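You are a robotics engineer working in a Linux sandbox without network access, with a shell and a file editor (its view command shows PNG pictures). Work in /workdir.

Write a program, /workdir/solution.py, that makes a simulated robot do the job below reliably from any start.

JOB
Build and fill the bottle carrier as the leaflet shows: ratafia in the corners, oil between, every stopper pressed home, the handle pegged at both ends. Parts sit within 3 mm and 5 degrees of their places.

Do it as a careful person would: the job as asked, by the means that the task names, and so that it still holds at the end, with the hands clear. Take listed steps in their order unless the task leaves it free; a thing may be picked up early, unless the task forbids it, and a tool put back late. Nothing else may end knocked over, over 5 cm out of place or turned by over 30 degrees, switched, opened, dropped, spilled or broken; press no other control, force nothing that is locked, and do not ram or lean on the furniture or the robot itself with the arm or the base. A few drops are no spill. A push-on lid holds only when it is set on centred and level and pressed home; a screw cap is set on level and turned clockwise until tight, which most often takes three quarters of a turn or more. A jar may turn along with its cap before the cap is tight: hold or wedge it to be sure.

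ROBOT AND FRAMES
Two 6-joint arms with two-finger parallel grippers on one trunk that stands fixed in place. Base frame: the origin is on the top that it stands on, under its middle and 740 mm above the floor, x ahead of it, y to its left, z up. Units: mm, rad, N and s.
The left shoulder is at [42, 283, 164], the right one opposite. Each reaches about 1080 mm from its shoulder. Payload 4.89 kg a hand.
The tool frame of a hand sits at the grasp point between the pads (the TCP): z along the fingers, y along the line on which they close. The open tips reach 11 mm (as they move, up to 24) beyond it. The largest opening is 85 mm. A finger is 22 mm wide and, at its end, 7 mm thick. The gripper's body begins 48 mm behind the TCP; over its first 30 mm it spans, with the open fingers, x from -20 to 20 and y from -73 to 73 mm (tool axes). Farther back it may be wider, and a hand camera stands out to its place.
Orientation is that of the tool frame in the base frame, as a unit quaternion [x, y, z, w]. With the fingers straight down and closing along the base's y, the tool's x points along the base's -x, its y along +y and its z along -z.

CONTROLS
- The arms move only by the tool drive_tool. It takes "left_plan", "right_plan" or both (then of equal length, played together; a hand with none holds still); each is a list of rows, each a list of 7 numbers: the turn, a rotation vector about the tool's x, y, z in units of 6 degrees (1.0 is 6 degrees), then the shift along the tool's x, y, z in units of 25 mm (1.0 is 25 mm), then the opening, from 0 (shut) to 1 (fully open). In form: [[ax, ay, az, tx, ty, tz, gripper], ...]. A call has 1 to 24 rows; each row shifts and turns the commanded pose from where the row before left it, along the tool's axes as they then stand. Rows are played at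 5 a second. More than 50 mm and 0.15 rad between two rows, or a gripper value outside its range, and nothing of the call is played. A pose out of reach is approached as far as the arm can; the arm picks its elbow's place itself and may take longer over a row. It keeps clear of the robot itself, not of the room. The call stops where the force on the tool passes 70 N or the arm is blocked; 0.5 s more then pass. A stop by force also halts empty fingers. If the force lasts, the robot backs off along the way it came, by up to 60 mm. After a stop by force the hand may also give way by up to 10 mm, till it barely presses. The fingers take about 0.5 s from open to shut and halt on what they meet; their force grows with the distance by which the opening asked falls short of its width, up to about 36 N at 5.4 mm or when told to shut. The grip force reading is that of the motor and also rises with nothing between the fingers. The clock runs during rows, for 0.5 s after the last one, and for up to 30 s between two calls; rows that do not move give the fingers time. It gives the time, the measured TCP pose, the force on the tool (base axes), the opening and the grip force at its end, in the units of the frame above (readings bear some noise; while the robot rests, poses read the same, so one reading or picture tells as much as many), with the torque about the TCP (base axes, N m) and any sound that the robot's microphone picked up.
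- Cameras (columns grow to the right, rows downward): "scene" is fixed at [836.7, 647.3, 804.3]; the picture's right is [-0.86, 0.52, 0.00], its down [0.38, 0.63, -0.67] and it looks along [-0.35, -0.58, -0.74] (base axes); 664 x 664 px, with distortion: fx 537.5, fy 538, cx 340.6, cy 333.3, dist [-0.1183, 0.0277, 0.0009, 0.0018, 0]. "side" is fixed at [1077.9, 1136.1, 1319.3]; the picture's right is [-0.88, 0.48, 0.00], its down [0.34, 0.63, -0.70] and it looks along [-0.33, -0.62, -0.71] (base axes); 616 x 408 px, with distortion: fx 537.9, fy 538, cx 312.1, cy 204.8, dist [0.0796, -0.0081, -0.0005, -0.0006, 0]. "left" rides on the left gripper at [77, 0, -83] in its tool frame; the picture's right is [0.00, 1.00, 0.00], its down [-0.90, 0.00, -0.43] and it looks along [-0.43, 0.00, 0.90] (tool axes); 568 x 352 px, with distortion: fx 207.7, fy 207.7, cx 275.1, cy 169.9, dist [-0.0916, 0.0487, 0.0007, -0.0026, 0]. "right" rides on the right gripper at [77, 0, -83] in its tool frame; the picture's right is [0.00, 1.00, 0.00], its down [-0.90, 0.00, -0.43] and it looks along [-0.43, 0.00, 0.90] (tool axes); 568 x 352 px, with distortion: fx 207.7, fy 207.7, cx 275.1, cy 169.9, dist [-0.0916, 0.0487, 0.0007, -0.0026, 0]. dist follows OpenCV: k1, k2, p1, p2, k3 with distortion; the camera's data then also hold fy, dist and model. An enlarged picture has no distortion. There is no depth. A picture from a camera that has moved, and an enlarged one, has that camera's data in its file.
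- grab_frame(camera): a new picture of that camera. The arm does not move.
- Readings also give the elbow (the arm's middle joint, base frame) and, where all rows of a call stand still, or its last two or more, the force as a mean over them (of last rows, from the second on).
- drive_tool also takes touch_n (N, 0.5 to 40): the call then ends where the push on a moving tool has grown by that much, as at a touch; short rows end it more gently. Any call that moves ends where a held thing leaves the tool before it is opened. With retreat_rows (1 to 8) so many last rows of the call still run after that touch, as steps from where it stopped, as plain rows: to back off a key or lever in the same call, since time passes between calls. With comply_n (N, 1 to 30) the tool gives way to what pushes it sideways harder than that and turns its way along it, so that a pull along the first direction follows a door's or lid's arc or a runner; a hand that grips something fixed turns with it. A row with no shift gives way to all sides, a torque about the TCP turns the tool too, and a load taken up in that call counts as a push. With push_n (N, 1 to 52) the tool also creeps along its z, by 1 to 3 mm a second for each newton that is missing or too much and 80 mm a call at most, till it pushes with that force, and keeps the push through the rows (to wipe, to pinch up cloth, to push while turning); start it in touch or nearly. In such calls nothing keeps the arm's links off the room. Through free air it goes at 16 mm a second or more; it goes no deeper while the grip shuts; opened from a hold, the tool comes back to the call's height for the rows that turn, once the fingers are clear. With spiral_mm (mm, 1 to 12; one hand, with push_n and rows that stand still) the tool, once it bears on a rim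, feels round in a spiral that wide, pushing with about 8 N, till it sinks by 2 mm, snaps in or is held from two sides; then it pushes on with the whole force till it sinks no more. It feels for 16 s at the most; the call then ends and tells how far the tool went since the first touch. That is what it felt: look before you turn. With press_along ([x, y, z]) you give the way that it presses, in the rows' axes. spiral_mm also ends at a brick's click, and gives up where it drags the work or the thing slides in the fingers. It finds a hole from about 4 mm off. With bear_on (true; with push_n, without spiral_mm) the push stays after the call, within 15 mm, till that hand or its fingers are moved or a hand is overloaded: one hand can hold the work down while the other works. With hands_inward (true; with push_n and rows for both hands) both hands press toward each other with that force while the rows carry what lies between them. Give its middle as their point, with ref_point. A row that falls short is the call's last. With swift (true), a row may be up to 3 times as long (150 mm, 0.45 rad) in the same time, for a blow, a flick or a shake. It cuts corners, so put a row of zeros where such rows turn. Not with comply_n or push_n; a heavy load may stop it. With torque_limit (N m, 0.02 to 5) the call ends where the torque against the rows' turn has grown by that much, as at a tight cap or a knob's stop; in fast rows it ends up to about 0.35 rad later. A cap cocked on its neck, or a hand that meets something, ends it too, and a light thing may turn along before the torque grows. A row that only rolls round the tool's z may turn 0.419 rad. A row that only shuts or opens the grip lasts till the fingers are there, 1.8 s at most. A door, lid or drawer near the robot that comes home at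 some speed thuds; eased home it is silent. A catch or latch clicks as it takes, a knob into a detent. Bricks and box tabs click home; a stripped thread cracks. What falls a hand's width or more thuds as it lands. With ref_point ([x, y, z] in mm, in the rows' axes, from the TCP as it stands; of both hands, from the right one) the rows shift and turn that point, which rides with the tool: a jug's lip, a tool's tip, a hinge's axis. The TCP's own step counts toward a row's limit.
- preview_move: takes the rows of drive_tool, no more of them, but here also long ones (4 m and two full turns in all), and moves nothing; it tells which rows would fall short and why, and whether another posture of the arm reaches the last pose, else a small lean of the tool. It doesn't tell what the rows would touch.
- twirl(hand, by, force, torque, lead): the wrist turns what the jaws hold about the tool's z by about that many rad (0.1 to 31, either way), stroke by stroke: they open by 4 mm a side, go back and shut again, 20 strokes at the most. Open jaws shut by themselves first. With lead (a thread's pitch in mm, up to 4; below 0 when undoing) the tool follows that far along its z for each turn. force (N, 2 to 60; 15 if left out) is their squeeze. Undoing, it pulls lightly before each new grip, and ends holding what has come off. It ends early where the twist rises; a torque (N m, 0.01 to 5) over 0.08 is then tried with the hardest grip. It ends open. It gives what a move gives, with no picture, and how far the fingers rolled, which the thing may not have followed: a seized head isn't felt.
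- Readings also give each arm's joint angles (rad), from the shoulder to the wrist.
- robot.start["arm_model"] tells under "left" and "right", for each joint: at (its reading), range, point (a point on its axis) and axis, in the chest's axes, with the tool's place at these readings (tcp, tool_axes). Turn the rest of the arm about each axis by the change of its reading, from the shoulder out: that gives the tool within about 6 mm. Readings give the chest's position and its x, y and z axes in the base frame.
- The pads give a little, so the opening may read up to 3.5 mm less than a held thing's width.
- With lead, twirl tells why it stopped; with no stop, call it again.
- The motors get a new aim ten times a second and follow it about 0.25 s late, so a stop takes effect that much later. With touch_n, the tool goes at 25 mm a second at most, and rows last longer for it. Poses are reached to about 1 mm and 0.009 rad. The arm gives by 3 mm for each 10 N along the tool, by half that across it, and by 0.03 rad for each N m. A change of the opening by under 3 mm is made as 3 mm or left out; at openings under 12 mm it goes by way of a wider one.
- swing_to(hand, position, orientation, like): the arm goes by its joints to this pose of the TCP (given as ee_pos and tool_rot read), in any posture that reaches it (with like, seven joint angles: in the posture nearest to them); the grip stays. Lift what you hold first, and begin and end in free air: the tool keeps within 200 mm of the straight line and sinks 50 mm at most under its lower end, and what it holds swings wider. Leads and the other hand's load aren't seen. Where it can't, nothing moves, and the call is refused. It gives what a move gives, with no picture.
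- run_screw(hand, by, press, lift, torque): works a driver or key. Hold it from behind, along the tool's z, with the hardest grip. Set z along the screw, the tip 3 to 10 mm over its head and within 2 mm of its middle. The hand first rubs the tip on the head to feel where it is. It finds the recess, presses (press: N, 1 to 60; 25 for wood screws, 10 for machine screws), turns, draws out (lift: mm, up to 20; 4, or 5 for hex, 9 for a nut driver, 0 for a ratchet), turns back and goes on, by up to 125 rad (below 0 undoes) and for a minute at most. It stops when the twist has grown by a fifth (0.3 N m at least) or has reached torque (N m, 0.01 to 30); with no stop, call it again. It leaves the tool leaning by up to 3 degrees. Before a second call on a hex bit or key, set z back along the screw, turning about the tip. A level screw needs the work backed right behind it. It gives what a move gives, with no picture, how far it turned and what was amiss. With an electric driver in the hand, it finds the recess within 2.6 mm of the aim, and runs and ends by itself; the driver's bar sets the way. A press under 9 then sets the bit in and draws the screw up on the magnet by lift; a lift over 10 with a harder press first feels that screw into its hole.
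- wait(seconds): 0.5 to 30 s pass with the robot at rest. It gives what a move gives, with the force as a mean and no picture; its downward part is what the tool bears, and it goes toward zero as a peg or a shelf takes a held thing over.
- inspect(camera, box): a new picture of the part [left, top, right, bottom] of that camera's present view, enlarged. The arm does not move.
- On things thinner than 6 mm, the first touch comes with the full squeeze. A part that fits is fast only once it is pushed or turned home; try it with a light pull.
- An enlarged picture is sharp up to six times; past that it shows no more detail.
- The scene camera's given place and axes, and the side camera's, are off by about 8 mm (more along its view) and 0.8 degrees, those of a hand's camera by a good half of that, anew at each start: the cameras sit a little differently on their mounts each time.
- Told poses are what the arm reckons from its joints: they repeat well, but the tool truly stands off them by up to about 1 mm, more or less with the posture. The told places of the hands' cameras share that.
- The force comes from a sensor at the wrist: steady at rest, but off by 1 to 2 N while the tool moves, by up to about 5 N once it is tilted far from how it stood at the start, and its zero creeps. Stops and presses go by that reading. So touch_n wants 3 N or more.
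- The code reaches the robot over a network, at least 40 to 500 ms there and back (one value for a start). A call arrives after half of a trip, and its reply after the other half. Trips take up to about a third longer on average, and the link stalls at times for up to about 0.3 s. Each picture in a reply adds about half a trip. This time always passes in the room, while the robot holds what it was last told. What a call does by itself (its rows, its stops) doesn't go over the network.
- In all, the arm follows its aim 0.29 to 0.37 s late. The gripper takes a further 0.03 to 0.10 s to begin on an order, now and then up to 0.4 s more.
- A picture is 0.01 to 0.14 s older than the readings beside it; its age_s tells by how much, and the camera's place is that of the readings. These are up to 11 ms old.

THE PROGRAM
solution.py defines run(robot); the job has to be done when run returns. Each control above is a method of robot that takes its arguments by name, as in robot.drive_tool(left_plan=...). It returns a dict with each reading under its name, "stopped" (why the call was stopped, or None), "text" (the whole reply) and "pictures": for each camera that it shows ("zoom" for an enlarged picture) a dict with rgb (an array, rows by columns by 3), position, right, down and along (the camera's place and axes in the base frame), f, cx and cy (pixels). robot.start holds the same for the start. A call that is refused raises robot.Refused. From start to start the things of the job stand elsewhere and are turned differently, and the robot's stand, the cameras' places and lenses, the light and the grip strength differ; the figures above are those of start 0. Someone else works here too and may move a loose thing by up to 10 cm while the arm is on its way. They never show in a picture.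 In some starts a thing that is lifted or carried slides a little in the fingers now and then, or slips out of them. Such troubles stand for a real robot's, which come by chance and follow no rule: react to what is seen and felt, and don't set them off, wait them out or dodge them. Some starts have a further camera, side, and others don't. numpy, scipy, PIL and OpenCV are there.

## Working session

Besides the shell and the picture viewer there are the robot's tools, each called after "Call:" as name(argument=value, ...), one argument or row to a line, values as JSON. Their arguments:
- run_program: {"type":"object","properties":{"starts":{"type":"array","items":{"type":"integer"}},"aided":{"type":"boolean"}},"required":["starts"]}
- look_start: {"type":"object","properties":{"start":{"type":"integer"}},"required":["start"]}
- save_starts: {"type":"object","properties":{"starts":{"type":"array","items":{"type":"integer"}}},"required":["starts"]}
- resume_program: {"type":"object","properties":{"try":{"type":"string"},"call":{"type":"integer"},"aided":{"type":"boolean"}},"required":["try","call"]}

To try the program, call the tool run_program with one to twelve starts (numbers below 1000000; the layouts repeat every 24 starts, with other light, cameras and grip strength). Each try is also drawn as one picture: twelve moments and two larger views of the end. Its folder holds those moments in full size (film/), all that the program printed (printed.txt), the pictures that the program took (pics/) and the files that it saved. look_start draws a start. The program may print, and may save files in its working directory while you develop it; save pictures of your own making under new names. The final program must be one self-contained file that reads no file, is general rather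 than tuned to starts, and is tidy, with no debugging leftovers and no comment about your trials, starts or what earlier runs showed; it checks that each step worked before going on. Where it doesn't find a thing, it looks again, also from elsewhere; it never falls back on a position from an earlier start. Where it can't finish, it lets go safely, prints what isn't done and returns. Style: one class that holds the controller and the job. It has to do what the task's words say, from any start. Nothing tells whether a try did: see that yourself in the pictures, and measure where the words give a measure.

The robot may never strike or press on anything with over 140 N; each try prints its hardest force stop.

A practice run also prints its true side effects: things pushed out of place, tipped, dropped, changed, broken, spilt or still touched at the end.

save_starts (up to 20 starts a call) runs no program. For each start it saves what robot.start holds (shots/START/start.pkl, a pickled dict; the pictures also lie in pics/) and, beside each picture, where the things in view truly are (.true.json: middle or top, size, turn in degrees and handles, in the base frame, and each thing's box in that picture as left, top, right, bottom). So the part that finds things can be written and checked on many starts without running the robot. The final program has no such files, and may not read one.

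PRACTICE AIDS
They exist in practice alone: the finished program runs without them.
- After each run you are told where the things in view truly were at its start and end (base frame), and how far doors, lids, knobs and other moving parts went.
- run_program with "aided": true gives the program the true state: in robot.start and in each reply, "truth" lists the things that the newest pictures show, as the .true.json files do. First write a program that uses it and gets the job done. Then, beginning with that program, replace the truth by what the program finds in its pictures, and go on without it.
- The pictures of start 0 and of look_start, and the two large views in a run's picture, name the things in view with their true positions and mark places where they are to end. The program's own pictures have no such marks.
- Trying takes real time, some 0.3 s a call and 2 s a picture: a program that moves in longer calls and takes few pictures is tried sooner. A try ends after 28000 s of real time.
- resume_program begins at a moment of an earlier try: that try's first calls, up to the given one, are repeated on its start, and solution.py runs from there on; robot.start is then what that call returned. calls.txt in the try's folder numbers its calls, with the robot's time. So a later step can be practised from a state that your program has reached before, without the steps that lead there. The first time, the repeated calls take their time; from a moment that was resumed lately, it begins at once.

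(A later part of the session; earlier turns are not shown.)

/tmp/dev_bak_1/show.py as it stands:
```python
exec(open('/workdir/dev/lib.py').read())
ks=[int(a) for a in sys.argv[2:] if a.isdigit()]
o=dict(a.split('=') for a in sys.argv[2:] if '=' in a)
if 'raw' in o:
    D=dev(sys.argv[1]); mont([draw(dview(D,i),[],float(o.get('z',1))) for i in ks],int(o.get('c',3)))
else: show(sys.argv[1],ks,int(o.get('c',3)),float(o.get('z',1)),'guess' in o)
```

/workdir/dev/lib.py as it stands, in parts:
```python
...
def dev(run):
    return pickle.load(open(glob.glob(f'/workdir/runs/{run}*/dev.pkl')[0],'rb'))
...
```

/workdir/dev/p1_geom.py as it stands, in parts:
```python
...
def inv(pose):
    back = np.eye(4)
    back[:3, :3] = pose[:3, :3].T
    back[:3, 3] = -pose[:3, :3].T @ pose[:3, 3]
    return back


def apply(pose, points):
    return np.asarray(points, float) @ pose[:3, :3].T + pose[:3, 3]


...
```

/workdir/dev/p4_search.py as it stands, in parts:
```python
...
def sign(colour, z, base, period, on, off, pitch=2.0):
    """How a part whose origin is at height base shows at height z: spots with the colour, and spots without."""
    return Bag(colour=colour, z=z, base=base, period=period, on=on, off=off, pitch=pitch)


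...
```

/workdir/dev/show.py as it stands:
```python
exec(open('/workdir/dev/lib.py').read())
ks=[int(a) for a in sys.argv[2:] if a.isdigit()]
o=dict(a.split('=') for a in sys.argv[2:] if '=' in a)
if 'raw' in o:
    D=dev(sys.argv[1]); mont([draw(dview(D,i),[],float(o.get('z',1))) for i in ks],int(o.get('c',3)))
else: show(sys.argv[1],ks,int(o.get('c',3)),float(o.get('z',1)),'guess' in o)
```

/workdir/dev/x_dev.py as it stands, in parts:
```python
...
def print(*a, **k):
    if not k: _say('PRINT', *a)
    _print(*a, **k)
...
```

Call:
resume_program(
  try="033_start49",
  call=563,
)

```text
start 49: the program ran to its end; ended at 1609 s after 146 calls; force stops 0; side effects: none; picture: runs/035_start49/film.png
truly, at the start (base frame, mm): wooden bottle carrier middle [416.0, -69.0, 29.0], turned 6.0 degrees; long divider middle [384.0, -306.0, 37.0], turned 73.0 degrees; short divider middle [469.0, -332.0, 37.0], turned 73.0 degrees; short divider middle [427.0, -319.0, 37.0], turned 73.0 degrees; small ratafia bottle middle [419.0, -180.0, 63.0], turned 90.0 degrees; small oil bottle middle [542.0, -290.0, 63.0], turned 114.0 degrees; small ratafia bottle middle [541.0, -382.0, 63.0], turned -135.0 degrees; small ratafia bottle middle [527.0, 74.0, 63.0], turned 106.0 degrees; small oil bottle middle [554.0, 233.0, 63.0], turned 118.0 degrees; small ratafia bottle middle [627.0, 144.0, 63.0], turned 111.0 degrees; carrier handle middle [474.0, 356.0, 100.0], turned -173.0 degrees; handle peg middle [665.0, -59.0, 9.0], turned -60.0 degrees; handle peg middle [612.0, 78.0, 9.0], turned 55.0 degrees; cork stopper middle [457.0, 73.0, 21.0], turned 101.0 degrees; cork stopper middle [447.0, 120.0, 21.0], turned 101.0 degrees; cork stopper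 middle [438.0, 167.0, 21.0], turned 101.0 degrees
truly, at the end (base frame, mm): wooden bottle carrier middle [512.0, -51.0, 29.0], turned 36.0 degrees; long divider middle [512.0, -51.0, 31.0], turned -144.0 degrees; short divider middle [491.0, -67.0, 31.0], turned 126.0 degrees; short divider middle [534.0, -35.0, 31.0], turned 126.0 degrees; small ratafia bottle middle [540.0, 1.0, 69.0], turned 67.0 degrees; small oil bottle middle [530.0, -72.0, 69.0], turned 151.0 degrees; small ratafia bottle middle [485.0, -104.0, 69.0], turned -159.0 degrees; small ratafia bottle middle [455.0, -60.0, 69.0], turned 173.0 degrees; small oil bottle middle [498.0, -30.0, 69.0], turned 94.0 degrees; small ratafia bottle middle [571.0, -42.0, 69.0], turned 57.0 degrees; carrier handle middle [512.0, -51.0, 100.0], turned -143.0 degrees; handle peg middle [637.0, 88.0, 9.0], turned 154.0 degrees; handle peg middle [594.0, 9.0, 35.0], turned 37.0 degrees; cork stopper middle [455.0, -60.0, 132.0], turned 177.0 degrees; cork stopper middle [540.0, 1.0, 132.0], turned -157.0 degrees; cork stopper middle [498.0, -30.0, 132.0], turned 177.0 degrees
0 0 42 ['the right forearm leant on something, up to 16 N'] [616. 104.  45.] handle 17 #50 leaflet 5 #19 [0.698, 0.775, 0.0, 1.401, 2.379, 1.953, 1.112] p4 in carrier [ 33.  17. 244.]
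25 0 38 [] [599. 124.  38.] handle 19 #50 leaflet 8 #20 [0.735, 0.792, 0.0, 1.382, 2.36, 1.96, 1.148] p4 in carrier [ 37.  41. 240.]
50 0 38 [] [584. 143.  39.] handle 32 #50 leaflet 12 #20 [0.768, 0.801, 0.0, 1.36, 2.332, 1.965, 1.185] p4 in carrier [ 40.  62. 241.]
80 0 38 [] [563. 165.  39.] handle 52 #50 leaflet 16 #20 [0.81, 0.812, 0.0, 1.335, 2.306, 1.97, 1.22] p4 in carrier [ 41.  89. 243.]
110 0 38 [] [545. 189.  39.] handle 74 #50 leaflet 20 #20 [0.85, 0.831, 0.0, 1.292, 2.26, 1.979, 1.272] p4 in carrier [ 47. 116. 245.]
0 30 46 ['the right forearm leant on something, up to 16 N'] [639. 124.  49.] handle 21 #50 leaflet -3 #20 [0.698, 0.829, 0.0, 1.283, 2.32, 1.951, 1.103] p4 in carrier [ 62.  19. 249.]
0 60 70 ['the right upper arm leant on something, up to 7 N'] [662. 142.  71.] handle 38 #50 leaflet -10 #20 [0.698, 0.869, 0.0, 1.147, 2.224, 1.951, 1.103] p4 in carrier [ 91.  21. 269.]
0 90 90 ['the right upper arm leant on something, up to 40 N'] [685. 162.  91.] handle 65 #50 leaflet -20 #20 [0.696, 0.925, 0.0, 0.977, 2.105, 1.943, 1.101] p4 in carrier [123.  21. 292.]
-25 60 50 ['the right forearm leant on something, up to 4 N'] [678. 123.  51.] handle 19 #50 leaflet -17 #20 [0.665, 0.885, 0.0, 1.171, 2.271, 1.944, 1.077] p4 in carrier [ 90.  -2. 250.]
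-50 60 66 ['the right upper arm leant on something, up to 6 N'] [694. 104.  66.] handle 32 #51 leaflet -18 #19 [0.634, 0.864, 0.0, 1.173, 2.26, 1.937, 1.042] p4 in carrier [ 88. -22. 264.]
-80 60 90 ['the right upper arm leant on something, up to 5 N'] [714.  80.  91.] handle 56 #52 leaflet -20 #19 [0.593, 0.833, 0.0, 1.166, 2.239, 1.929, 1.002] p4 in carrier [ 85. -50. 287.]
50 60 38 [] [630. 181.  38.] handle 27 #50 leaflet -10 #20 [0.761, 0.93, 0.0, 1.108, 2.213, 1.963, 1.178] p4 in carrier [100.  65. 241.]
```

```bash
cd /workdir && grep -n "PRINT\|SETDOWN\|STOCK\|PICK.*peg\|PICK.*carrier\|leant" runs/033_start63/log.txt | cut -c1-330; grep "#482 " runs/033_start63/log.txt | cut -c1-400; grep -n "fit9 \|fit13 \|fit8 \|fit10 \|fit14 " runs/033_start58/log.txt; python3 dev/show.py 033_start58 9 10 13 14 c=4
```

```text
14:  64.1 #33 STOCK True leafle(391.6 125.8 0.0|-174.1 t0.0) carrie(190.6 0.5 0.0|89.9 t0.0) handle(276.8 -397.4 12.0|163.8 t0.0) long d(331.0 218.7 12.0|107.7 t0.0) short (288.3 204.7 12.0|107.8 t0.0) short (245.4 191.4 12.0|107.9 t0.0) cork(313.9 -148.3 6.0|0.0 t0.0) cork(358.6 -166.4 6.0|0.0 t0.0) cork(277.3 -237.6 6.0|0.0 t0
16:  64.1 #33 PICK right carrier (190.6 0.5 0.0|89.9 t0.0) heading 90 tilt 0 cpu 29
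24: 106.8 #40 SETDOWN right (210.6 0.5 0.0|89.9 t0.0)
331:1005.2 #416   EXTRA the right upper arm leant on something, up to 4 N 
332:1007.4 #417   EXTRA the right upper arm leant on something, up to 6 N 
350:1045.0 #435 PICK right peg (85.7 -119.9 9.0|62.6 t0.0) heading 63 tilt 0 cpu 113
358:1071.3 #445 SETDOWN right (65.7 -119.9 9.0|152.6 t0.0)
363:1085.2 #451 PICK right peg (65.0 -119.2 9.0|152.5 t0.0) heading 153 tilt 24 cpu 114
380:1133.4 #471 PICK left peg (77.9 49.9 9.0|123.3 t0.0) heading -147 tilt 20 cpu 128
388:1169.9 #481 SETDOWN left (17.9 109.9 9.0|-146.7 t0.0)
390:1172.8 #482 PRINT Trouble: the left hand did not get where it was sent: None
398:1212.2 #497 STOCK True leafle(392.1 127.6 0.0|-174.1 t0.0) carrie(211.7 -2.5 0.0|89.2 t0.0)
400:1212.2 #497 SETDOWN left (77.5 49.6 9.0|125.8 t0.0)
405:1230.8 #504 PICK left peg (76.8 47.9 9.0|125.5 t0.0) heading 36 tilt 20 cpu 140
412:1260.0 #512 SETDOWN left (36.8 107.9 9.0|-144.5 t0.0)
414:1277.8 #515 PRINT Trouble: the left arm has no room for its move
416:1281.7 #516 SETDOWN left (77.1 47.9 9.0|125.8 t0.0)
434:1375.0 #553 STOCK True leafle(392.8 126.2 0.0|-174.4 t0.0) carrie(211.7 -2.5 0.0|89.2 t0.0) peg(77.5 47.0 9.0|126.1 t0.0)
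436:1375.0 #553 PICK left peg (77.5 47.0 9.0|126.1 t0.0) heading 36 tilt 20 cpu 162
444:1405.8 #560 SETDOWN left (37.5 107.0 9.0|-143.9 t0.0)
448:1432.5 #567 PRINT Trouble: the left hand did not get where it was sent: None
463:1507.5 #597 STOCK True leafle(392.0 125.4 0.0|-174.1 t0.0) carrie(211.7 -2.5 0.0|89.2 t0.0) peg(37.6 107.4 9.0|-143.9 t0.0)
465:1507.5 #597 PICK left peg (37.6 107.4 9.0|-143.9 t0.0) heading -144 tilt 24 cpu 175
473:1543.4 #610 PRINT Trouble: the left hand did not get where it was sent: None
475:1547.5 #611 SETDOWN left (37.1 106.5 9.0|-143.7 t0.0)
481:1572.0 #621 PRINT Not done: peg not in place
1172.8 #482   EXTRA left hand out of reach, approached as far as the arm can row 10 (row 10: the arm would meet the robot's body; short by 6.0 mm and 0.105 rad)
1172.8 #482 PRINT Trouble: the left hand did not get where it was sent: None
1172.8 #482 CHECK
53: 204.2 #75   fit8 carrier [27] sh 0.75 n 327 d [0.7 -0.6 0.0] [0.1 0.0 -0.2] (467.0 -6.7 0.0|85.1 t0.1)
54: 204.2 #75   fit9 long divider [26, 27] sh 0.40 n 174 d [-3.3 0.1 5.5] [-0.0 -11.2 -0.0] (468.9 -3.2 80.9|86.8 t11.3)
55: 204.2 #75   fit10 long divider [26, 27] sh 0.92 n 376 d [-2.3 0.4 1.1] [0.0 -16.5 -0.3] (469.0 0.1 81.7|86.4 t16.6)
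77: 276.6 #95   fit13 long divider [29, 30] sh 0.36 n 140 d [-3.2 -0.2 1.9] [0.1 -10.3 0.0] (466.7 -5.1 75.8|85.3 t10.5)
78: 276.6 #95   fit14 long divider [29, 30] sh 0.92 n 361 d [-2.0 -0.3 -2.4] [-0.0 -16.8 0.0] (467.1 -1.3 77.7|85.2 t17.0)
```

View /tmp/m.png

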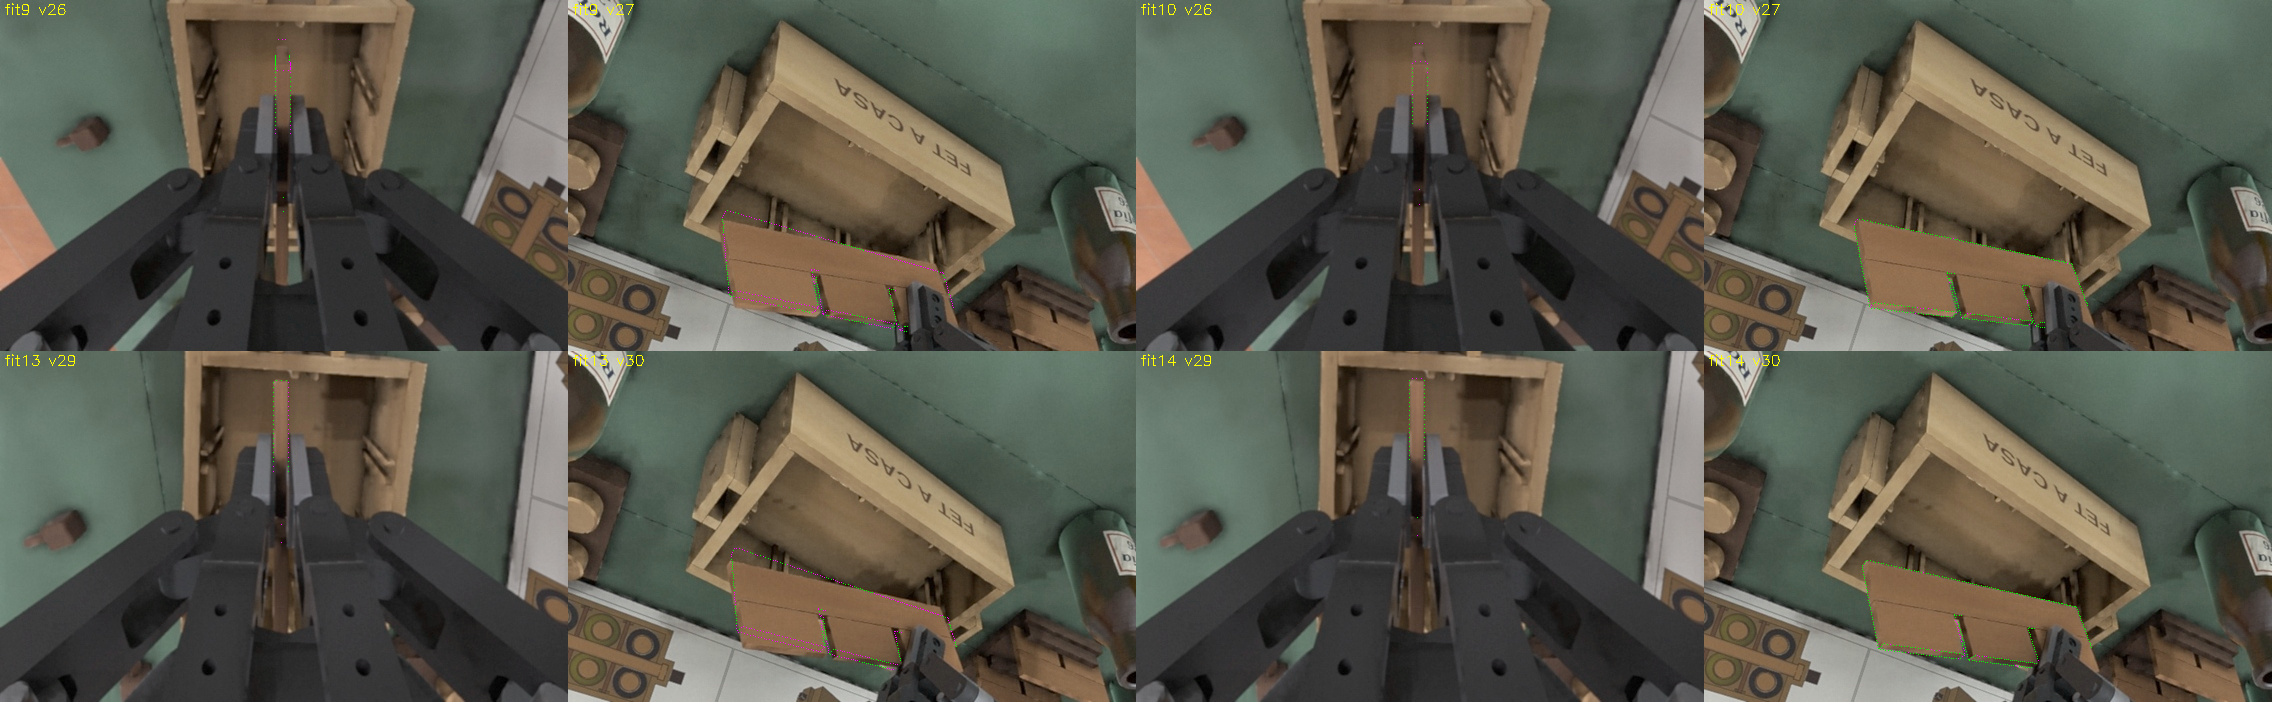

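```bash
cd /workdir && sed -n 40,100p runs/033_start58/log.txt | cut -c1-210; sed -n 436,481p runs/033_start63/log.txt | cut -c1-260
```

```text
 162.4 #60   EXTRA the right tool went since the first touch [-0.1, 2.9, -0.5]
 162.4 #60   SPIRAL (466.1 -48.4 62.5|-94.4 t9.6) ["right joints allow a turn about the tool's z of: [4.014, -1.92]", 'the right tool went since the first touch: [-0.1, 2.9, -0.5]']
 172.9 #66   settle [0.0 -0.7 0.3][-0.0 0.6 -0.2][0.3 0.2 -0.2] [-0.79 -0.63 -0.53] [-0.15 0.11 0.28]
 174.8 #67   drive right {'touch_n': 4} w None -> 4.8 (465.5 -54.8 103.6|-93.9 t1.1) F [-0.5 0.1 -0.5]  
 177.4 #68   drive right {'touch_n': 6} w None -> 4.8 (465.9 -55.2 76.4|-93.9 t1.2) F [-0.8 -0.1 0.6] stopped in row 10 (right hand): TO 
 182.6 #69   drive right {'push_n': 8, 'spiral_mm': 3, 'press_along': [0.017229432955260315, 0.001724095570594097, 0.9998500758286233]} w None -> 4.8 (465.9 -52.1 62.8|-94.2 t5.3) F [-0.8 0.7 0.8] stopped in ro
 182.6 #69   EXTRA the right tool went since the first touch [0.1, 2.5, -12.1]
 182.6 #69   SPIRAL (465.9 -52.1 62.8|-94.2 t5.3) ["right joints allow a turn about the tool's z of: [4.014, -1.92]", 'the right tool went since the first touch: [0.1, 2.5, -12.1]', 'stopped in row 3 (right han
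 200.0 #70   drive right {'push_n': 8, 'spiral_mm': 3, 'press_along': [0.09169709807794774, -0.0047903856400393005, 0.9957754236822192]} w None -> 5.2 (462.9 -52.2 62.5|-95.0 t5.4) F [1.0 -3.1 7.8]  
 200.0 #70   EXTRA the right tool went since the first touch [-3.1, 0.3, -0.2]
 200.0 #70   SPIRAL (462.9 -52.2 62.5|-95.0 t5.4) ["right joints allow a turn about the tool's z of: [4.014, -1.92]", 'the right tool went since the first touch: [-3.1, 0.3, -0.2]']
 202.5 #71   slide_in False short 56.04
 204.2 #73   fit7 carrier [25] sh 0.87 n 257 d [-1.9 2.3 0.0] [0.0 0.0 -1.4] (466.4 -7.3 0.0|85.4 t0.0)
 204.2 #75   fit8 carrier [27] sh 0.75 n 327 d [0.7 -0.6 0.0] [0.1 0.0 -0.2] (467.0 -6.7 0.0|85.1 t0.1)
 204.2 #75   fit9 long divider [26, 27] sh 0.40 n 174 d [-3.3 0.1 5.5] [-0.0 -11.2 -0.0] (468.9 -3.2 80.9|86.8 t11.3)
 204.2 #75   fit10 long divider [26, 27] sh 0.92 n 376 d [-2.3 0.4 1.1] [0.0 -16.5 -0.3] (469.0 0.1 81.7|86.4 t16.6)
 210.5 #78   settle [0.6 0.0 0.2] [0.24 -0.06 0.67] [0.16 -0.21 0.06]
 212.4 #79   drive right {'touch_n': 4} w None -> 4.8 (463.6 -50.1 102.3|-95.3 t15.4) F [-0.5 -1.7 1.9]  
 214.3 #80   drive right {'touch_n': 6} w None -> 4.8 (463.3 -50.7 86.9|-95.2 t15.2) F [0.1 0.0 -0.9] stopped in row 6 (right hand): TOU 
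 221.1 #81   drive right {'push_n': 8, 'spiral_mm': 3, 'press_along': [-0.268225985062782, 0.004469405152215657, 0.9633456520661131]} w None -> 4.8 (463.2 -47.1 64.6|-95.2 t8.1) F [-0.3 -0.6 1.0] stopped in row
 221.1 #81   EXTRA the right tool went since the first touch [-0.4, 2.5, -17.1]
 221.1 #81   SPIRAL (463.2 -47.1 64.6|-95.2 t8.1) ["right joints allow a turn about the tool's z of: [3.84, -2.094]", 'the right tool went since the first touch: [-0.4, 2.5, -17.1]', 'stopped in row 3 (right ha
 238.4 #82   drive right {'push_n': 8, 'spiral_mm': 3, 'press_along': [-0.14122639134725645, -0.0020577036027792928, 0.9899751876905373]} w None -> 4.8 (460.6 -47.2 64.9|-94.4 t8.0) F [0.3 -4.3 7.5]  
 238.4 #82   EXTRA the right tool went since the first touch [-2.8, -0.3, 0.1]
 238.4 #82   SPIRAL (460.6 -47.2 64.9|-94.4 t8.0) ["right joints allow a turn about the tool's z of: [3.84, -2.094]", 'the right tool went since the first touch: [-2.8, -0.3, 0.1]']
 245.9 #86   settle [-0.6 0.2 -0.1] [-0.16 -0.41 -0.06] [-0.03 0.22 -0.21]
 247.8 #87   drive right {'touch_n': 4} w None -> 4.8 (462.3 -50.2 101.1|-95.3 t15.3) F [-0.1 0.0 -0.8]  
 250.1 #88   drive right {'touch_n': 6} w None -> 4.8 (462.7 -49.8 77.8|-95.5 t15.2) F [0.3 -0.6 -0.2] stopped in row 9 (right hand): TOU 
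 255.0 #89   drive right {'push_n': 8, 'spiral_mm': 3, 'press_along': [-0.26608748990868397, 0.005689312739643681, 0.9639320927506497]} w None -> 4.8 (464.0 -47.7 65.4|-94.8 t11.0) F [-0.1 -0.3 0.9] stopped in 
 255.0 #89   EXTRA the right tool went since the first touch [1.1, 1.7, -10.9]
 255.0 #89   SPIRAL (464.0 -47.7 65.4|-94.8 t11.0) ["right joints allow a turn about the tool's z of: [3.84, -2.094]", 'the right tool went since the first touch: [1.1, 1.7, -10.9]', 'stopped in row 3 (right ha
 272.3 #90   drive right {'push_n': 8, 'spiral_mm': 3, 'press_along': [-0.19122429579226502, 0.010706959523690399, 0.9814879671786663]} w None -> 5.2 (460.7 -47.5 65.2|-95.4 t11.0) F [-0.3 -4.1 8.2]  
 272.3 #90   EXTRA the right tool went since the first touch [-3.3, 0.0, -0.1]
 272.3 #90   SPIRAL (460.7 -47.5 65.2|-95.4 t11.0) ["right joints allow a turn about the tool's z of: [3.84, -2.094]", 'the right tool went since the first touch: [-3.3, 0.0, -0.1]']
 274.8 #91   slide_in False short 55.81
 276.6 #93   fit11 carrier [28] sh 0.87 n 220 d [-2.9 7.0 0.0] [0.0 0.0 -3.8] (459.2 -9.6 0.0|81.5 t0.0)
 276.6 #95   fit12 carrier [30] sh 0.70 n 325 d [0.7 -0.5 0.0] [0.1 0.0 -0.2] (459.7 -9.0 0.0|81.3 t0.1)
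 276.6 #95   fit13 long divider [29, 30] sh 0.36 n 140 d [-3.2 -0.2 1.9] [0.1 -10.3 0.0] (466.7 -5.1 75.8|85.3 t10.5)
 276.6 #95   fit14 long divider [29, 30] sh 0.92 n 361 d [-2.0 -0.3 -2.4] [-0.0 -16.8 0.0] (467.1 -1.3 77.7|85.2 t17.0)
 279.9 #96   settle  [-0.23 0.42 0.47] [0.20 0.04 0.13]
 281.8 #97   drive right {'touch_n': 4} w None -> 4.8 (453.0 -46.7 102.1|-99.0 t32.3) F [1.4 -0.3 -1.2]  
 285.4 #98   drive right {'touch_n': 6} w None -> 4.8 (453.2 -46.6 55.0|-99.0 t32.3) F [1.3 -0.3 -0.6] stopped in row 14 (right hand): TO 
 285.4 #98   slide_in True short 0.55
 286.9 #99   drive right {} w 17 -> 16.6 (453.2 -46.6 55.0|-99.0 t32.3) F [1.0 -0.2 -1.0]  
 289.4 #100 CHECK
 289.4 #100 PICK right short divider (437.4 -219.8 12.0|89.1 t0.0) heading -91 tilt 0 cpu 37
 302.7 #103   drive right {} w 22 -> 21.8 (453.2 -46.3 124.9|-99.0 t32.3) F [0.8 -0.2 -1.3]  
 312.3 #106   fit15 short divider [31] sh 0.97 n 149 d [0.7 -0.2 0.0] [0.3 -0.0 0.2] (437.7 -219.1 12.0|89.3 t0.3)
 315.9 #108   settle  [0.00 -0.25 0.14] [0.20 -0.08 -0.19]
 318.1 #109   drive right {'touch_n': 6} w None -> 21.8 (437.6 -243.4 62.9|89.1 t0.1) F [0.1 -0.1 0.9]  
 318.1 #109   settle  [0.31 0.05 -0.26] [0.20 -0.08 -0.19]
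 319.6 #110   drive right {} w 0 -> 4.8 (437.6 -243.4 62.9|89.1 t0.1) F [-0.6 0.2 0.0]  
 321.7 #111 CHECK
 336.9 #114   drive left {} w 85.0 -> 85.1 (533.6 132.7 285.0|60.0 t29.8) F [-0.5 0.5 2.5]  
 336.9 #114   watch True (533.6 132.7 285.0|60.0 t29.8)
 336.9 #115   fit16 carrier [32] sh 0.99 n 490 d [0.1 -0.2 0.0] [0.0 0.0 -0.0] (459.4 -9.6 0.0|81.5 t0.0)
 336.9 #117   fit17 carrier [34] sh 0.81 n 332 d [0.2 -0.1 -0.2] [-0.0 0.1 -0.1] (459.5 -9.5 -0.2|81.4 t0.1)
 336.9 #117   fit18 short divider [33, 34] sh 0.83 n 278 d [-0.1 0.2 0.8] [-0.0 -0.1 -0.1] (463.2 16.2 80.8|171.2 t0.1)
 339.5 #119   fit19 carrier [35] sh 0.98 n 482 d [0.2 0.0 0.0] [0.0 0.0 -0.1] (459.4 -9.4 0.0|81.4 t0.0)
 339.5 #121   fit20 carrier [37] sh 0.83 n 322 d [0.3 -0.0 0.1] [-0.0 0.0 -0.1] (459.5 -9.2 0.1|81.3 t0.0)
 339.5 #121   fit21 short divider [36, 37] sh 0.87 n 292 d [-0.1 -0.2 -0.2] [0.0 -0.4 0.3] (463.2 16.6 64.8|171.6 t0.3)
1375.0 #553 PICK left peg (77.5 47.0 9.0|126.1 t0.0) heading 36 tilt 20 cpu 162
1392.5 #554   drive left {} w 51 -> 50.8 (409.5 256.1 510.1|-179.7 t0.1) F [-0.6 0.2 0.0]  
1397.7 #556   fit77 peg [106] sh 0.95 n 109 d [0.0 -0.1 0.0] [0.0 0.0 -0.6] (77.5 47.1 9.0|125.4 t0.0)
1399.9 #557   settle  [0.18 0.23 0.18] [0.23 -0.10 0.19]
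1402.1 #558   drive left {'touch_n': 6} w None -> 50.8 (77.6 60.3 26.9|-144.4 t20.1) F [-0.8 -0.4 1.0]  
1402.1 #558   settle  [-0.13 -0.23 0.18] [0.23 -0.10 0.19]
1403.7 #559   drive left {} w 0 -> 38.8 (77.6 60.3 27.0|-144.4 t20.1) F [-1.0 -0.3 0.9]  
1405.8 #560 CHECK
1405.8 #560 SETDOWN left (37.5 107.0 9.0|-143.9 t0.0)
1424.9 #564   settle  [0.28 0.06 -0.43] [-0.30 -0.03 0.03]
1428.5 #565   drive left {'touch_n': 4} w None -> 38.8 (24.3 106.8 43.2|-53.7 t20.1) F [-0.8 0.4 0.2]  
1430.3 #566   drive left {} w 51 -> 50.8 (24.3 106.8 43.2|-53.7 t20.1) F [-0.8 0.5 0.1]  
1432.5 #567 PRINT Trouble: the left hand did not get where it was sent: None
1432.5 #567 CHECK
1436.2 #568 CHECK
1450.9 #572   drive left {} w 85.0 -> 84.8 (431.3 265.0 428.4|-59.9 t0.1) F [-1.0 -0.1 0.1]  
1455.7 #574   drive left {} w 85.0 -> 84.8 (431.2 264.8 428.1|-179.9 t0.0) F [-0.8 -0.1 0.4]  
1460.5 #576   drive left {} w 85.0 -> 84.8 (431.2 264.7 428.2|60.0 t0.2) F [-0.9 0.2 0.2]  
1463.9 #578   drive left {} w 85.0 -> 84.8 (440.9 130.4 428.9|1.3 t0.4) F [-0.3 0.3 0.2]  
1468.7 #580   drive left {} w 85.0 -> 84.8 (440.9 130.5 428.8|119.9 t0.0) F [-0.5 0.5 0.3]  
1473.5 #582   drive left {} w 85.0 -> 84.8 (440.8 130.6 429.0|-120.2 t0.1) F [-0.5 0.1 0.3]  
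1481.5 #585   drive right {} w 85.0 -> 84.8 (429.7 -264.9 430.7|60.0 t0.0) F [0.0 -1.1 -0.2]  
1486.3 #587   drive right {} w 85.0 -> 85.2 (429.7 -264.8 430.4|-179.9 t0.1) F [-0.4 -0.9 -0.4]  
1491.1 #589   drive right {} w 85.0 -> 85.2 (429.6 -264.7 429.9|-60.1 t0.1) F [0.3 -0.9 -0.2]  
1494.5 #591   drive right {} w 85.0 -> 84.8 (439.9 -129.9 430.3|-0.9 t0.3) F [0.5 -1.3 -0.6]  
1499.3 #593   drive right {} w 85.0 -> 85.2 (440.0 -129.7 430.0|-119.7 t0.1) F [0.1 -0.8 -0.3]  
1504.2 #595   drive right {} w 85.0 -> 84.8 (440.1 -129.9 430.2|119.9 t0.0) F [0.0 -1.1 -0.5]  
1507.5 #597 STOCK True leafle(392.0 125.4 0.0|-174.1 t0.0) carrie(211.7 -2.5 0.0|89.2 t0.0) peg(37.6 107.4 9.0|-143.9 t0.0)
1507.5 #597 CHECK
1507.5 #597 PICK left peg (37.6 107.4 9.0|-143.9 t0.0) heading -144 tilt 24 cpu 175
1519.1 #598   drive left {} w 32 -> 32.0 (411.0 256.1 508.8|-179.9 t0.3) F [-0.2 0.0 0.3]  
1527.2 #601   fit78 peg [119] sh 0.89 n 116 d [1.0 0.5 0.0] [0.0 0.0 0.3] (37.1 106.5 9.0|-143.7 t0.0)
1531.1 #603   settle  [0.00 0.19 -0.06] [-0.04 -0.09 0.14]
1533.3 #604   drive left {'touch_n': 6} w None -> 32.0 (48.3 114.7 31.3|36.5 t23.9) F [-0.7 -0.5 0.8]  
1533.3 #604   EXTRA left hand out of reach, approached as far as the arm can row 7 (row 7: the arm would meet the robot's body; short by 3.0 mm and 0.0 rad)
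1539.7 #608   settle [1.4 -0.0 3.3][1.4 0.1 3.3][1.4 0.1 3.4] [1.23 0.14 2.90] [-0.04 -0.09 0.14]
1541.2 #609   drive left {} w 0 -> 18.0 (48.2 114.8 31.4|36.5 t23.9) F [-0.7 -0.4 1.2]  
1543.4 #610 PRINT Trouble: the left hand did not get where it was sent: None
1543.4 #610 CHECK
1547.5 #611 SETDOWN left (37.1 106.5 9.0|-143.7 t0.0)
1552.0 #613   settle  [0.46 -0.43 0.02] [-0.00 0.00 -0.00]
1555.6 #614   drive left {'touch_n': 4} w None -> 18.0 (48.2 114.2 31.9|36.5 t23.9) F [-0.6 -0.2 1.0]  
1557.4 #615   drive left {} w 32 -> 32.0 (48.2 114.2 31.9|36.5 t23.9) F [-0.9 -0.3 1.2]  
1561.6 #618   fit79 peg [120] sh 0.87 n 113 d [0.4 0.3 0.0] [0.0 0.0 0.1] (36.9 105.5 9.0|-143.6 t0.0)
1561.6 #618 CHECK
1572.0 #621 PRINT Not done: peg not in place
```

```bash
cd /workdir && sed -n 15,40p runs/033_start58/log.txt | cut -c1-210; grep -h "slide_in\|PICK.*divider\|PICK.*handle\|SPIRAL" runs/033_*/log.txt | cut -c1-110 | grep -B1 -A3 "divider\|handle" | grep -v "^--" | head -120
```

```text
  64.2 #33 CHECK
  64.2 #33 CHECK
  64.2 #33 PICK right long divider (347.9 -217.8 12.0|89.2 t0.0) heading 89 tilt 0 cpu 31
  94.6 #34   drive right {} w 22 -> 21.8 (410.2 -255.5 508.8|179.8 t0.2) F [0.0 0.0 0.1]  
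  99.6 #36   fit0 long divider [18] sh 0.89 n 328 d [0.2 0.4 0.0] [-0.3 -0.0 -0.0] (347.6 -217.6 12.0|89.2 t0.3)
 103.6 #38   settle  [-0.52 0.03 0.14] [-0.07 -0.08 -0.15]
 105.7 #39   drive right {'touch_n': 6} w None -> 21.8 (346.9 -267.0 63.2|-91.0 t0.4) F [-0.8 0.2 -0.3]  
 105.7 #39   settle  [-0.41 0.33 0.04] [-0.07 -0.08 -0.15]
 107.2 #40   drive right {} w 0 -> 4.8 (346.9 -267.0 63.3|-91.0 t0.4) F [-0.4 0.2 0.1]  
 109.4 #41 CHECK
 125.2 #45   drive left {} w 85.0 -> 85.1 (587.9 60.0 286.4|30.0 t29.9) F [-1.6 -0.1 1.6]  
 125.2 #45   watch True (587.9 60.0 286.4|30.0 t29.9)
 125.2 #46   fit1 carrier [19] sh 0.84 n 259 d [-0.7 0.3 0.0] [0.0 0.0 0.0] (469.1 -5.7 0.0|86.8 t0.0)
 125.2 #48   fit2 carrier [21] sh 0.81 n 345 d [0.7 -0.6 -0.1] [0.0 0.0 -0.2] (469.7 -5.0 -0.1|86.5 t0.0)
 125.2 #48   fit3 long divider [20, 21] sh 0.86 n 421 d [-0.3 0.0 0.5] [-0.0 0.6 0.3] (469.5 -5.8 80.8|87.0 t0.4)
 127.9 #50   fit4 carrier [22] sh 0.85 n 246 d [0.1 0.3 0.0] [0.0 0.0 -0.0] (468.8 -5.5 0.0|86.8 t0.0)
 127.9 #52   fit5 carrier [24] sh 0.80 n 333 d [0.7 -0.7 -0.0] [0.0 0.0 -0.2] (469.5 -4.9 -0.0|86.5 t0.1)
 127.9 #52   fit6 long divider [23, 24] sh 0.87 n 426 d [-0.2 -0.1 0.1] [-0.0 0.4 0.4] (469.0 -6.4 64.9|87.4 t0.8)
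 135.1 #56   settle [0.1 0.2 -0.2][0.1 0.2 -0.0] [0.08 0.32 -0.34] [0.18 0.26 0.19]
 137.0 #57   drive right {'touch_n': 4} w None -> 4.8 (466.1 -54.8 105.0|-93.9 t1.6) F [-1.4 -1.8 2.5]  
 138.8 #58   drive right {'touch_n': 6} w None -> 4.8 (466.2 -55.0 88.6|-93.9 t1.6) F [-0.5 0.3 -0.3] stopped in row 6 (right hand): TOU 
 145.0 #59   drive right {'push_n': 8, 'spiral_mm': 3, 'press_along': [0.016374865164034105, 0.001819274723979167, 0.9998642678035549]} w None -> 4.8 (466.2 -51.2 63.1|-93.9 t9.5) F [-0.3 0.0 0.8] stopped in ro
 145.0 #59   EXTRA the right tool went since the first touch [0.1, 3.5, -24.3]
 145.0 #59   SPIRAL (466.2 -51.2 63.1|-93.9 t9.5) ["right joints allow a turn about the tool's z of: [4.014, -1.92]", 'the right tool went since the first touch: [0.1, 3.5, -24.3]', 'stopped in row 3 (right han
 162.4 #60   drive right {'push_n': 8, 'spiral_mm': 3, 'press_along': [0.16510131189572883, 0.0014250816369624497, 0.9862755831676241]} w None -> 4.8 (466.1 -48.4 62.5|-94.4 t9.6) F [-5.3 -1.1 9.0]  
 162.4 #60   EXTRA the right tool went since the first touch [-0.1, 2.9, -0.5]
 131.1 #46 PICK right long divider (363.9 -178.7 12.0|70.6 t0.0) heading 71 tilt 0 cpu 33
 181.8 #70   slide_in True short 0.36
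 186.2 #72 PICK right short divider (448.6 -209.5 12.0|70.7 t0.0) heading 71 tilt 0 cpu 38
 237.0 #94   slide_in True short 0.97
 241.4 #96 PICK right short divider (406.3 -193.9 12.0|70.6 t0.0) heading 71 tilt 0 cpu 42
 294.5 #119   slide_in True short 1.00
 440.8 #171   slide_in True short 2.50
 506.0 #194   slide_in True short 3.74
1070.1 #416   slide_in True short 1.75
1086.5 #423 PICK left handle (412.0 441.1 12.0|1.8 t0.0) heading 17 tilt 45 cpu 136
1321.5 #507 PICK left handle (408.9 452.1 12.0|16.8 t0.0) heading 43 tilt 51 cpu 180
1503.1 #561 PICK left handle (406.1 452.7 12.0|42.6 t0.0) heading 69 tilt 51 cpu 213
 132.5 #48 PICK right long divider (382.6 -304.7 12.0|72.9 t0.0) heading -107 tilt 0 cpu 33
 193.5 #77   slide_in True short -0.40
 197.9 #79 PICK right short divider (425.8 -318.0 12.0|72.9 t0.0) heading 73 tilt 15 cpu 40
 261.2 #107   slide_in True short 0.55
 307.4 #125 PICK left short divider (468.6 -331.6 12.0|73.0 t0.0) heading -107 tilt 28 cpu 50
 386.3 #148   SPIRAL (471.1 -36.4 60.1|126.4 t29.4) ["left joints allow a turn about the tool's z of: [2.618, 
 386.3 #148   slide_in True short 0.63
 527.6 #197   slide_in True short 2.17
1206.8 #484   slide_in True short 2.06
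1222.4 #491 PICK left handle (473.5 356.0 12.0|7.3 t0.0) heading 7 tilt 0 cpu 142
1272.2 #515   slide_in True short -0.36
1325.6 #537   slide_in True short -0.42
 127.0 #47 PICK right long divider (355.5 -345.3 12.0|96.0 t0.0) heading -84 tilt 0 cpu 54
 179.3 #72   slide_in True short -0.12
 183.6 #74 PICK right short divider (444.9 -335.8 12.0|96.1 t0.0) heading 96 tilt 15 cpu 59
 236.8 #97   slide_in True short 1.33
 241.0 #99 PICK right short divider (400.1 -340.5 12.0|96.1 t0.0) heading 96 tilt 15 cpu 63
 299.2 #124   slide_in True short 1.03
 347.7 #143   slide_in True short 3.24
 406.4 #164   slide_in True short 3.15
1010.9 #407   slide_in True short 2.32
1026.8 #414 PICK left handle (452.8 278.5 12.0|177.1 t0.0) heading -3 tilt 0 cpu 153
1092.8 #448   slide_in True short 1.76
1141.4 #467   slide_in True short -0.45
1244.6 #510   slide_in True short -1.78
  67.6 #33 PICK right long divider (351.5 -231.6 12.0|96.4 t0.0) heading 96 tilt 0 cpu 31
 140.9 #54   slide_in True short 0.97
 145.2 #56 PICK right short divider (396.4 -226.7 12.0|96.3 t0.0) heading -84 tilt 0 cpu 35
 206.9 #83   slide_in True short -0.41
 211.2 #85 PICK right short divider (441.2 -222.1 12.0|96.3 t0.0) heading 96 tilt 0 cpu 40
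 263.4 #107   slide_in True short 1.06
 319.8 #130   slide_in True short 2.32
 368.9 #150   slide_in True short 0.40
1310.4 #578   slide_in True short 2.62
1326.0 #585 PICK left handle (461.0 413.9 12.0|163.5 t0.0) heading -16 tilt 0 cpu 127
1375.5 #608   slide_in True short 0.33
1417.9 #625   slide_in True short 0.88
1559.0 #673   slide_in True short 1.08
  64.2 #33 PICK right long divider (347.9 -217.8 12.0|89.2 t0.0) heading 89 tilt 0 cpu 31
 145.0 #59   SPIRAL (466.2 -51.2 63.1|-93.9 t9.5) ["right joints allow a turn about the tool's z of: [4.014, -
 162.4 #60   SPIRAL (466.1 -48.4 62.5|-94.4 t9.6) ["right joints allow a turn about the tool's z of: [4.014, -
 182.6 #69   SPIRAL (465.9 -52.1 62.8|-94.2 t5.3) ["right joints allow a turn about the tool's z of: [4.014, -
 285.4 #98   slide_in True short 0.55
 289.4 #100 PICK right short divider (437.4 -219.8 12.0|89.1 t0.0) heading -91 tilt 0 cpu 37
 347.6 #124   slide_in True short 1.01
 351.6 #126 PICK right short divider (392.6 -218.6 12.0|89.1 t0.0) heading -91 tilt 0 cpu 43
 400.4 #148   slide_in True short 3.93
 454.6 #170   slide_in True short 2.08
 503.1 #191   slide_in True short 1.89
1046.8 #438   slide_in True short 2.22
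1061.9 #445 PICK left handle (329.8 331.6 12.0|-0.3 t0.0) heading -0 tilt 18 cpu 101
1114.0 #471   slide_in True short 0.55
1162.0 #490   slide_in True short 0.02
1237.0 #522   slide_in True short -0.15
 122.6 #48 PICK left long divider (331.0 218.7 12.0|107.7 t0.0) heading -72 tilt 0 cpu 32
 175.8 #72   slide_in True short 1.57
 180.0 #74 PICK left short divider (288.3 204.7 12.0|107.8 t0.0) heading -72 tilt 0 cpu 37
 246.8 #96   SPIRAL (188.7 24.2 56.2|179.7 t0.2) ["left joints allow a turn about the tool's z of: [3.84, -2.0
 246.8 #96   slide_in True short 0.16
 251.9 #98 PICK left short divider (245.4 191.4 12.0|107.9 t0.0) heading -72 tilt 0 cpu 41
 309.8 #127   SPIRAL (237.2 -28.9 81.3|179.3 t1.4) ["left joints allow a turn about the tool's z of: [3.84, -2
 324.0 #128   SPIRAL (237.1 -29.3 57.5|179.0 t1.1) ["left joints allow a turn about the tool's z of: [3.84, -2
 324.0 #128   slide_in True short 1.23
 977.3 #403   slide_in True short 2.84
 992.2 #410 PICK right handle (276.8 -397.4 12.0|163.8 t0.0) heading -16 tilt 0 cpu 107
1040.8 #433   slide_in True short 0.00
1129.8 #469   slide_in True short -1.10
```

```bash
cd /workdir && cat > /tmp/a3.py <<'E'
exec(open('/workdir/dev/lib.py').read())
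for run in sorted(glob.glob('/workdir/runs/%s_*'%sys.argv[1])):
    D=dev(run.split('/')[-1]); c=None; out=[]
    for f in D['fits']:
        if f['kind']=='carrier' and not np.any(f['pivot']): c=f['pose']
        if f['kind']=='other' and f['span'][0]==5:
            p=apply(inv(c),f['pose'][:3,3]); cell=np.array([round(p[0]/53)*53,26.5*np.sign(p[1])]); g=apply(inv(c),f['guess'][:3,3])
            out.append('(%+.0f,%+.0f): %+.1f %+.1f [%+.1f %+.1f]'%(*np.sign(cell),*(p[:2]-cell),*(g[:2]-cell)))
    print(run[-7:],' '.join(out))
E
python3 /tmp/a3.py 033; ls shots/0/ shots/0/pics | head -20; cat shots/0/pics/*scene.true.json | head -c 900
```

```text
start48 (+0,+1): +1.4 -0.6 [-0.1 -0.4] (+0,-1): +0.0 +1.3 [+0.0 +0.5] (+1,+1): +0.3 +0.9 [+0.2 -0.2] (+1,-1): +0.7 +0.3 [+0.3 +0.2] (-1,+1): +0.6 +0.1 [-0.3 -0.2] (-1,-1): -0.0 -1.4 [-0.3 -1.6]
start49 (+0,+1): +1.7 -1.5 [+0.5 +0.4] (+0,-1): +1.5 -2.2 [+0.7 -0.8] (+1,+1): +0.7 -0.9 [-0.4 -0.2] (+1,-1): -0.4 -1.3 [-0.5 +0.2] (-1,+1): +2.5 -0.4 [-0.1 -0.2] (-1,-1): +0.4 -0.5 [-0.2 -0.8]
start50 (+0,+1): +1.5 +1.0 [+0.1 +0.9] (+0,-1): +0.2 +0.4 [-0.1 +0.3] (+1,+1): +1.2 +1.2 [+0.1 +0.0] (+1,-1): +0.9 -0.2 [-0.4 -0.3] (-1,+1): +1.4 +0.1 [-0.0 +0.1] (-1,-1): +1.0 -0.1 [+0.5 +0.3]
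start56 (+0,+1): -0.4 -1.5 [-0.0 -0.3] (+0,-1): +1.8 -0.8 [+0.6 -0.6] (+1,+1): -0.6 -1.1 [+0.3 -0.0] (+1,-1): +1.6 +2.1 [+1.3 -0.2] (-1,+1): +0.7 +1.9 [+0.2 +0.6] (-1,-1): +0.4 +1.7 [+0.9 -0.2]
start58 (+0,+1): -1.3 -2.4 [-0.5 -0.7] (+0,-1): +1.1 -0.7 [+0.0 -0.1] (+1,+1): +0.4 +0.2 [+0.5 +0.3] (+1,-1): +2.1 +0.4 [+0.4 -0.4] (-1,+1): +1.9 +0.3 [-0.3 +1.0] (-1,-1): +0.2 -0.8 [-0.1 -0.2]
start63 (+0,+1): +1.4 +1.9 [-0.1 +0.3] (+0,-1): +0.6 -0.4 [+0.3 -0.3] (+1,+1): +1.5 +1.3 [+0.2 +0.6] (+1,-1): -0.3 +0.5 [+0.2 -1.0] (-1,+1): +0.3 +0.2 [+0.3 +0.3] (-1,-1): -0.6 +1.5 [-0.1 +0.4]
shots/0/:
pics
start.pkl

shots/0/pics:
000_left.json
000_left.png
000_left.true.json
000_right.json
000_right.png
000_right.true.json
000_scene.json
000_scene.png
000_scene.true.json
000_side.json
000_side.png
000_side.true.json
{"time_s": 0.0, "things": [{"name": "wooden bottle carrier", "centre": [457.0, 30.0, 29.0], "size": [200.0, 117.0, 58.0], "yaw": 80.0, "tilt": 0, "foot_top_z": [0.0, 58.0], "box": [306, 285, 394, 380]}, {"name": "long divider", "centre": [364.0, -179.0, 37.0], "size": [153.0, 5.0, 50.0], "yaw": 71.0, "tilt": 0, "foot_top_z": [12.0, 62.0], "box": [327, 226, 343, 285]}, {"name": "short divider", "centre": [448.0, -209.0, 37.0], "size": [100.0, 5.0, 50.0], "yaw": 71.0, "tilt": 0, "foot_top_z": [12.0, 62.0], "box": [290, 238, 301, 283]}, {"name": "short divider", "centre": [406.0, -194.0, 37.0], "size": [100.0, 5.0, 50.0], "yaw": 71.0, "tilt": 0, "foot_top_z": [12.0, 62.0], "box": [310, 235, 321, 280]}, {"name": "small ratafia bottle", "centre": [586.0, -118.0, 63.0], "size": [44.0, 44.0, 125.0], "yaw": 41.0, "tilt": 0, "foot_top_z": [0.0, 125.0], "box": [244, 271, 269, 327]}, {"name": "smal
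```

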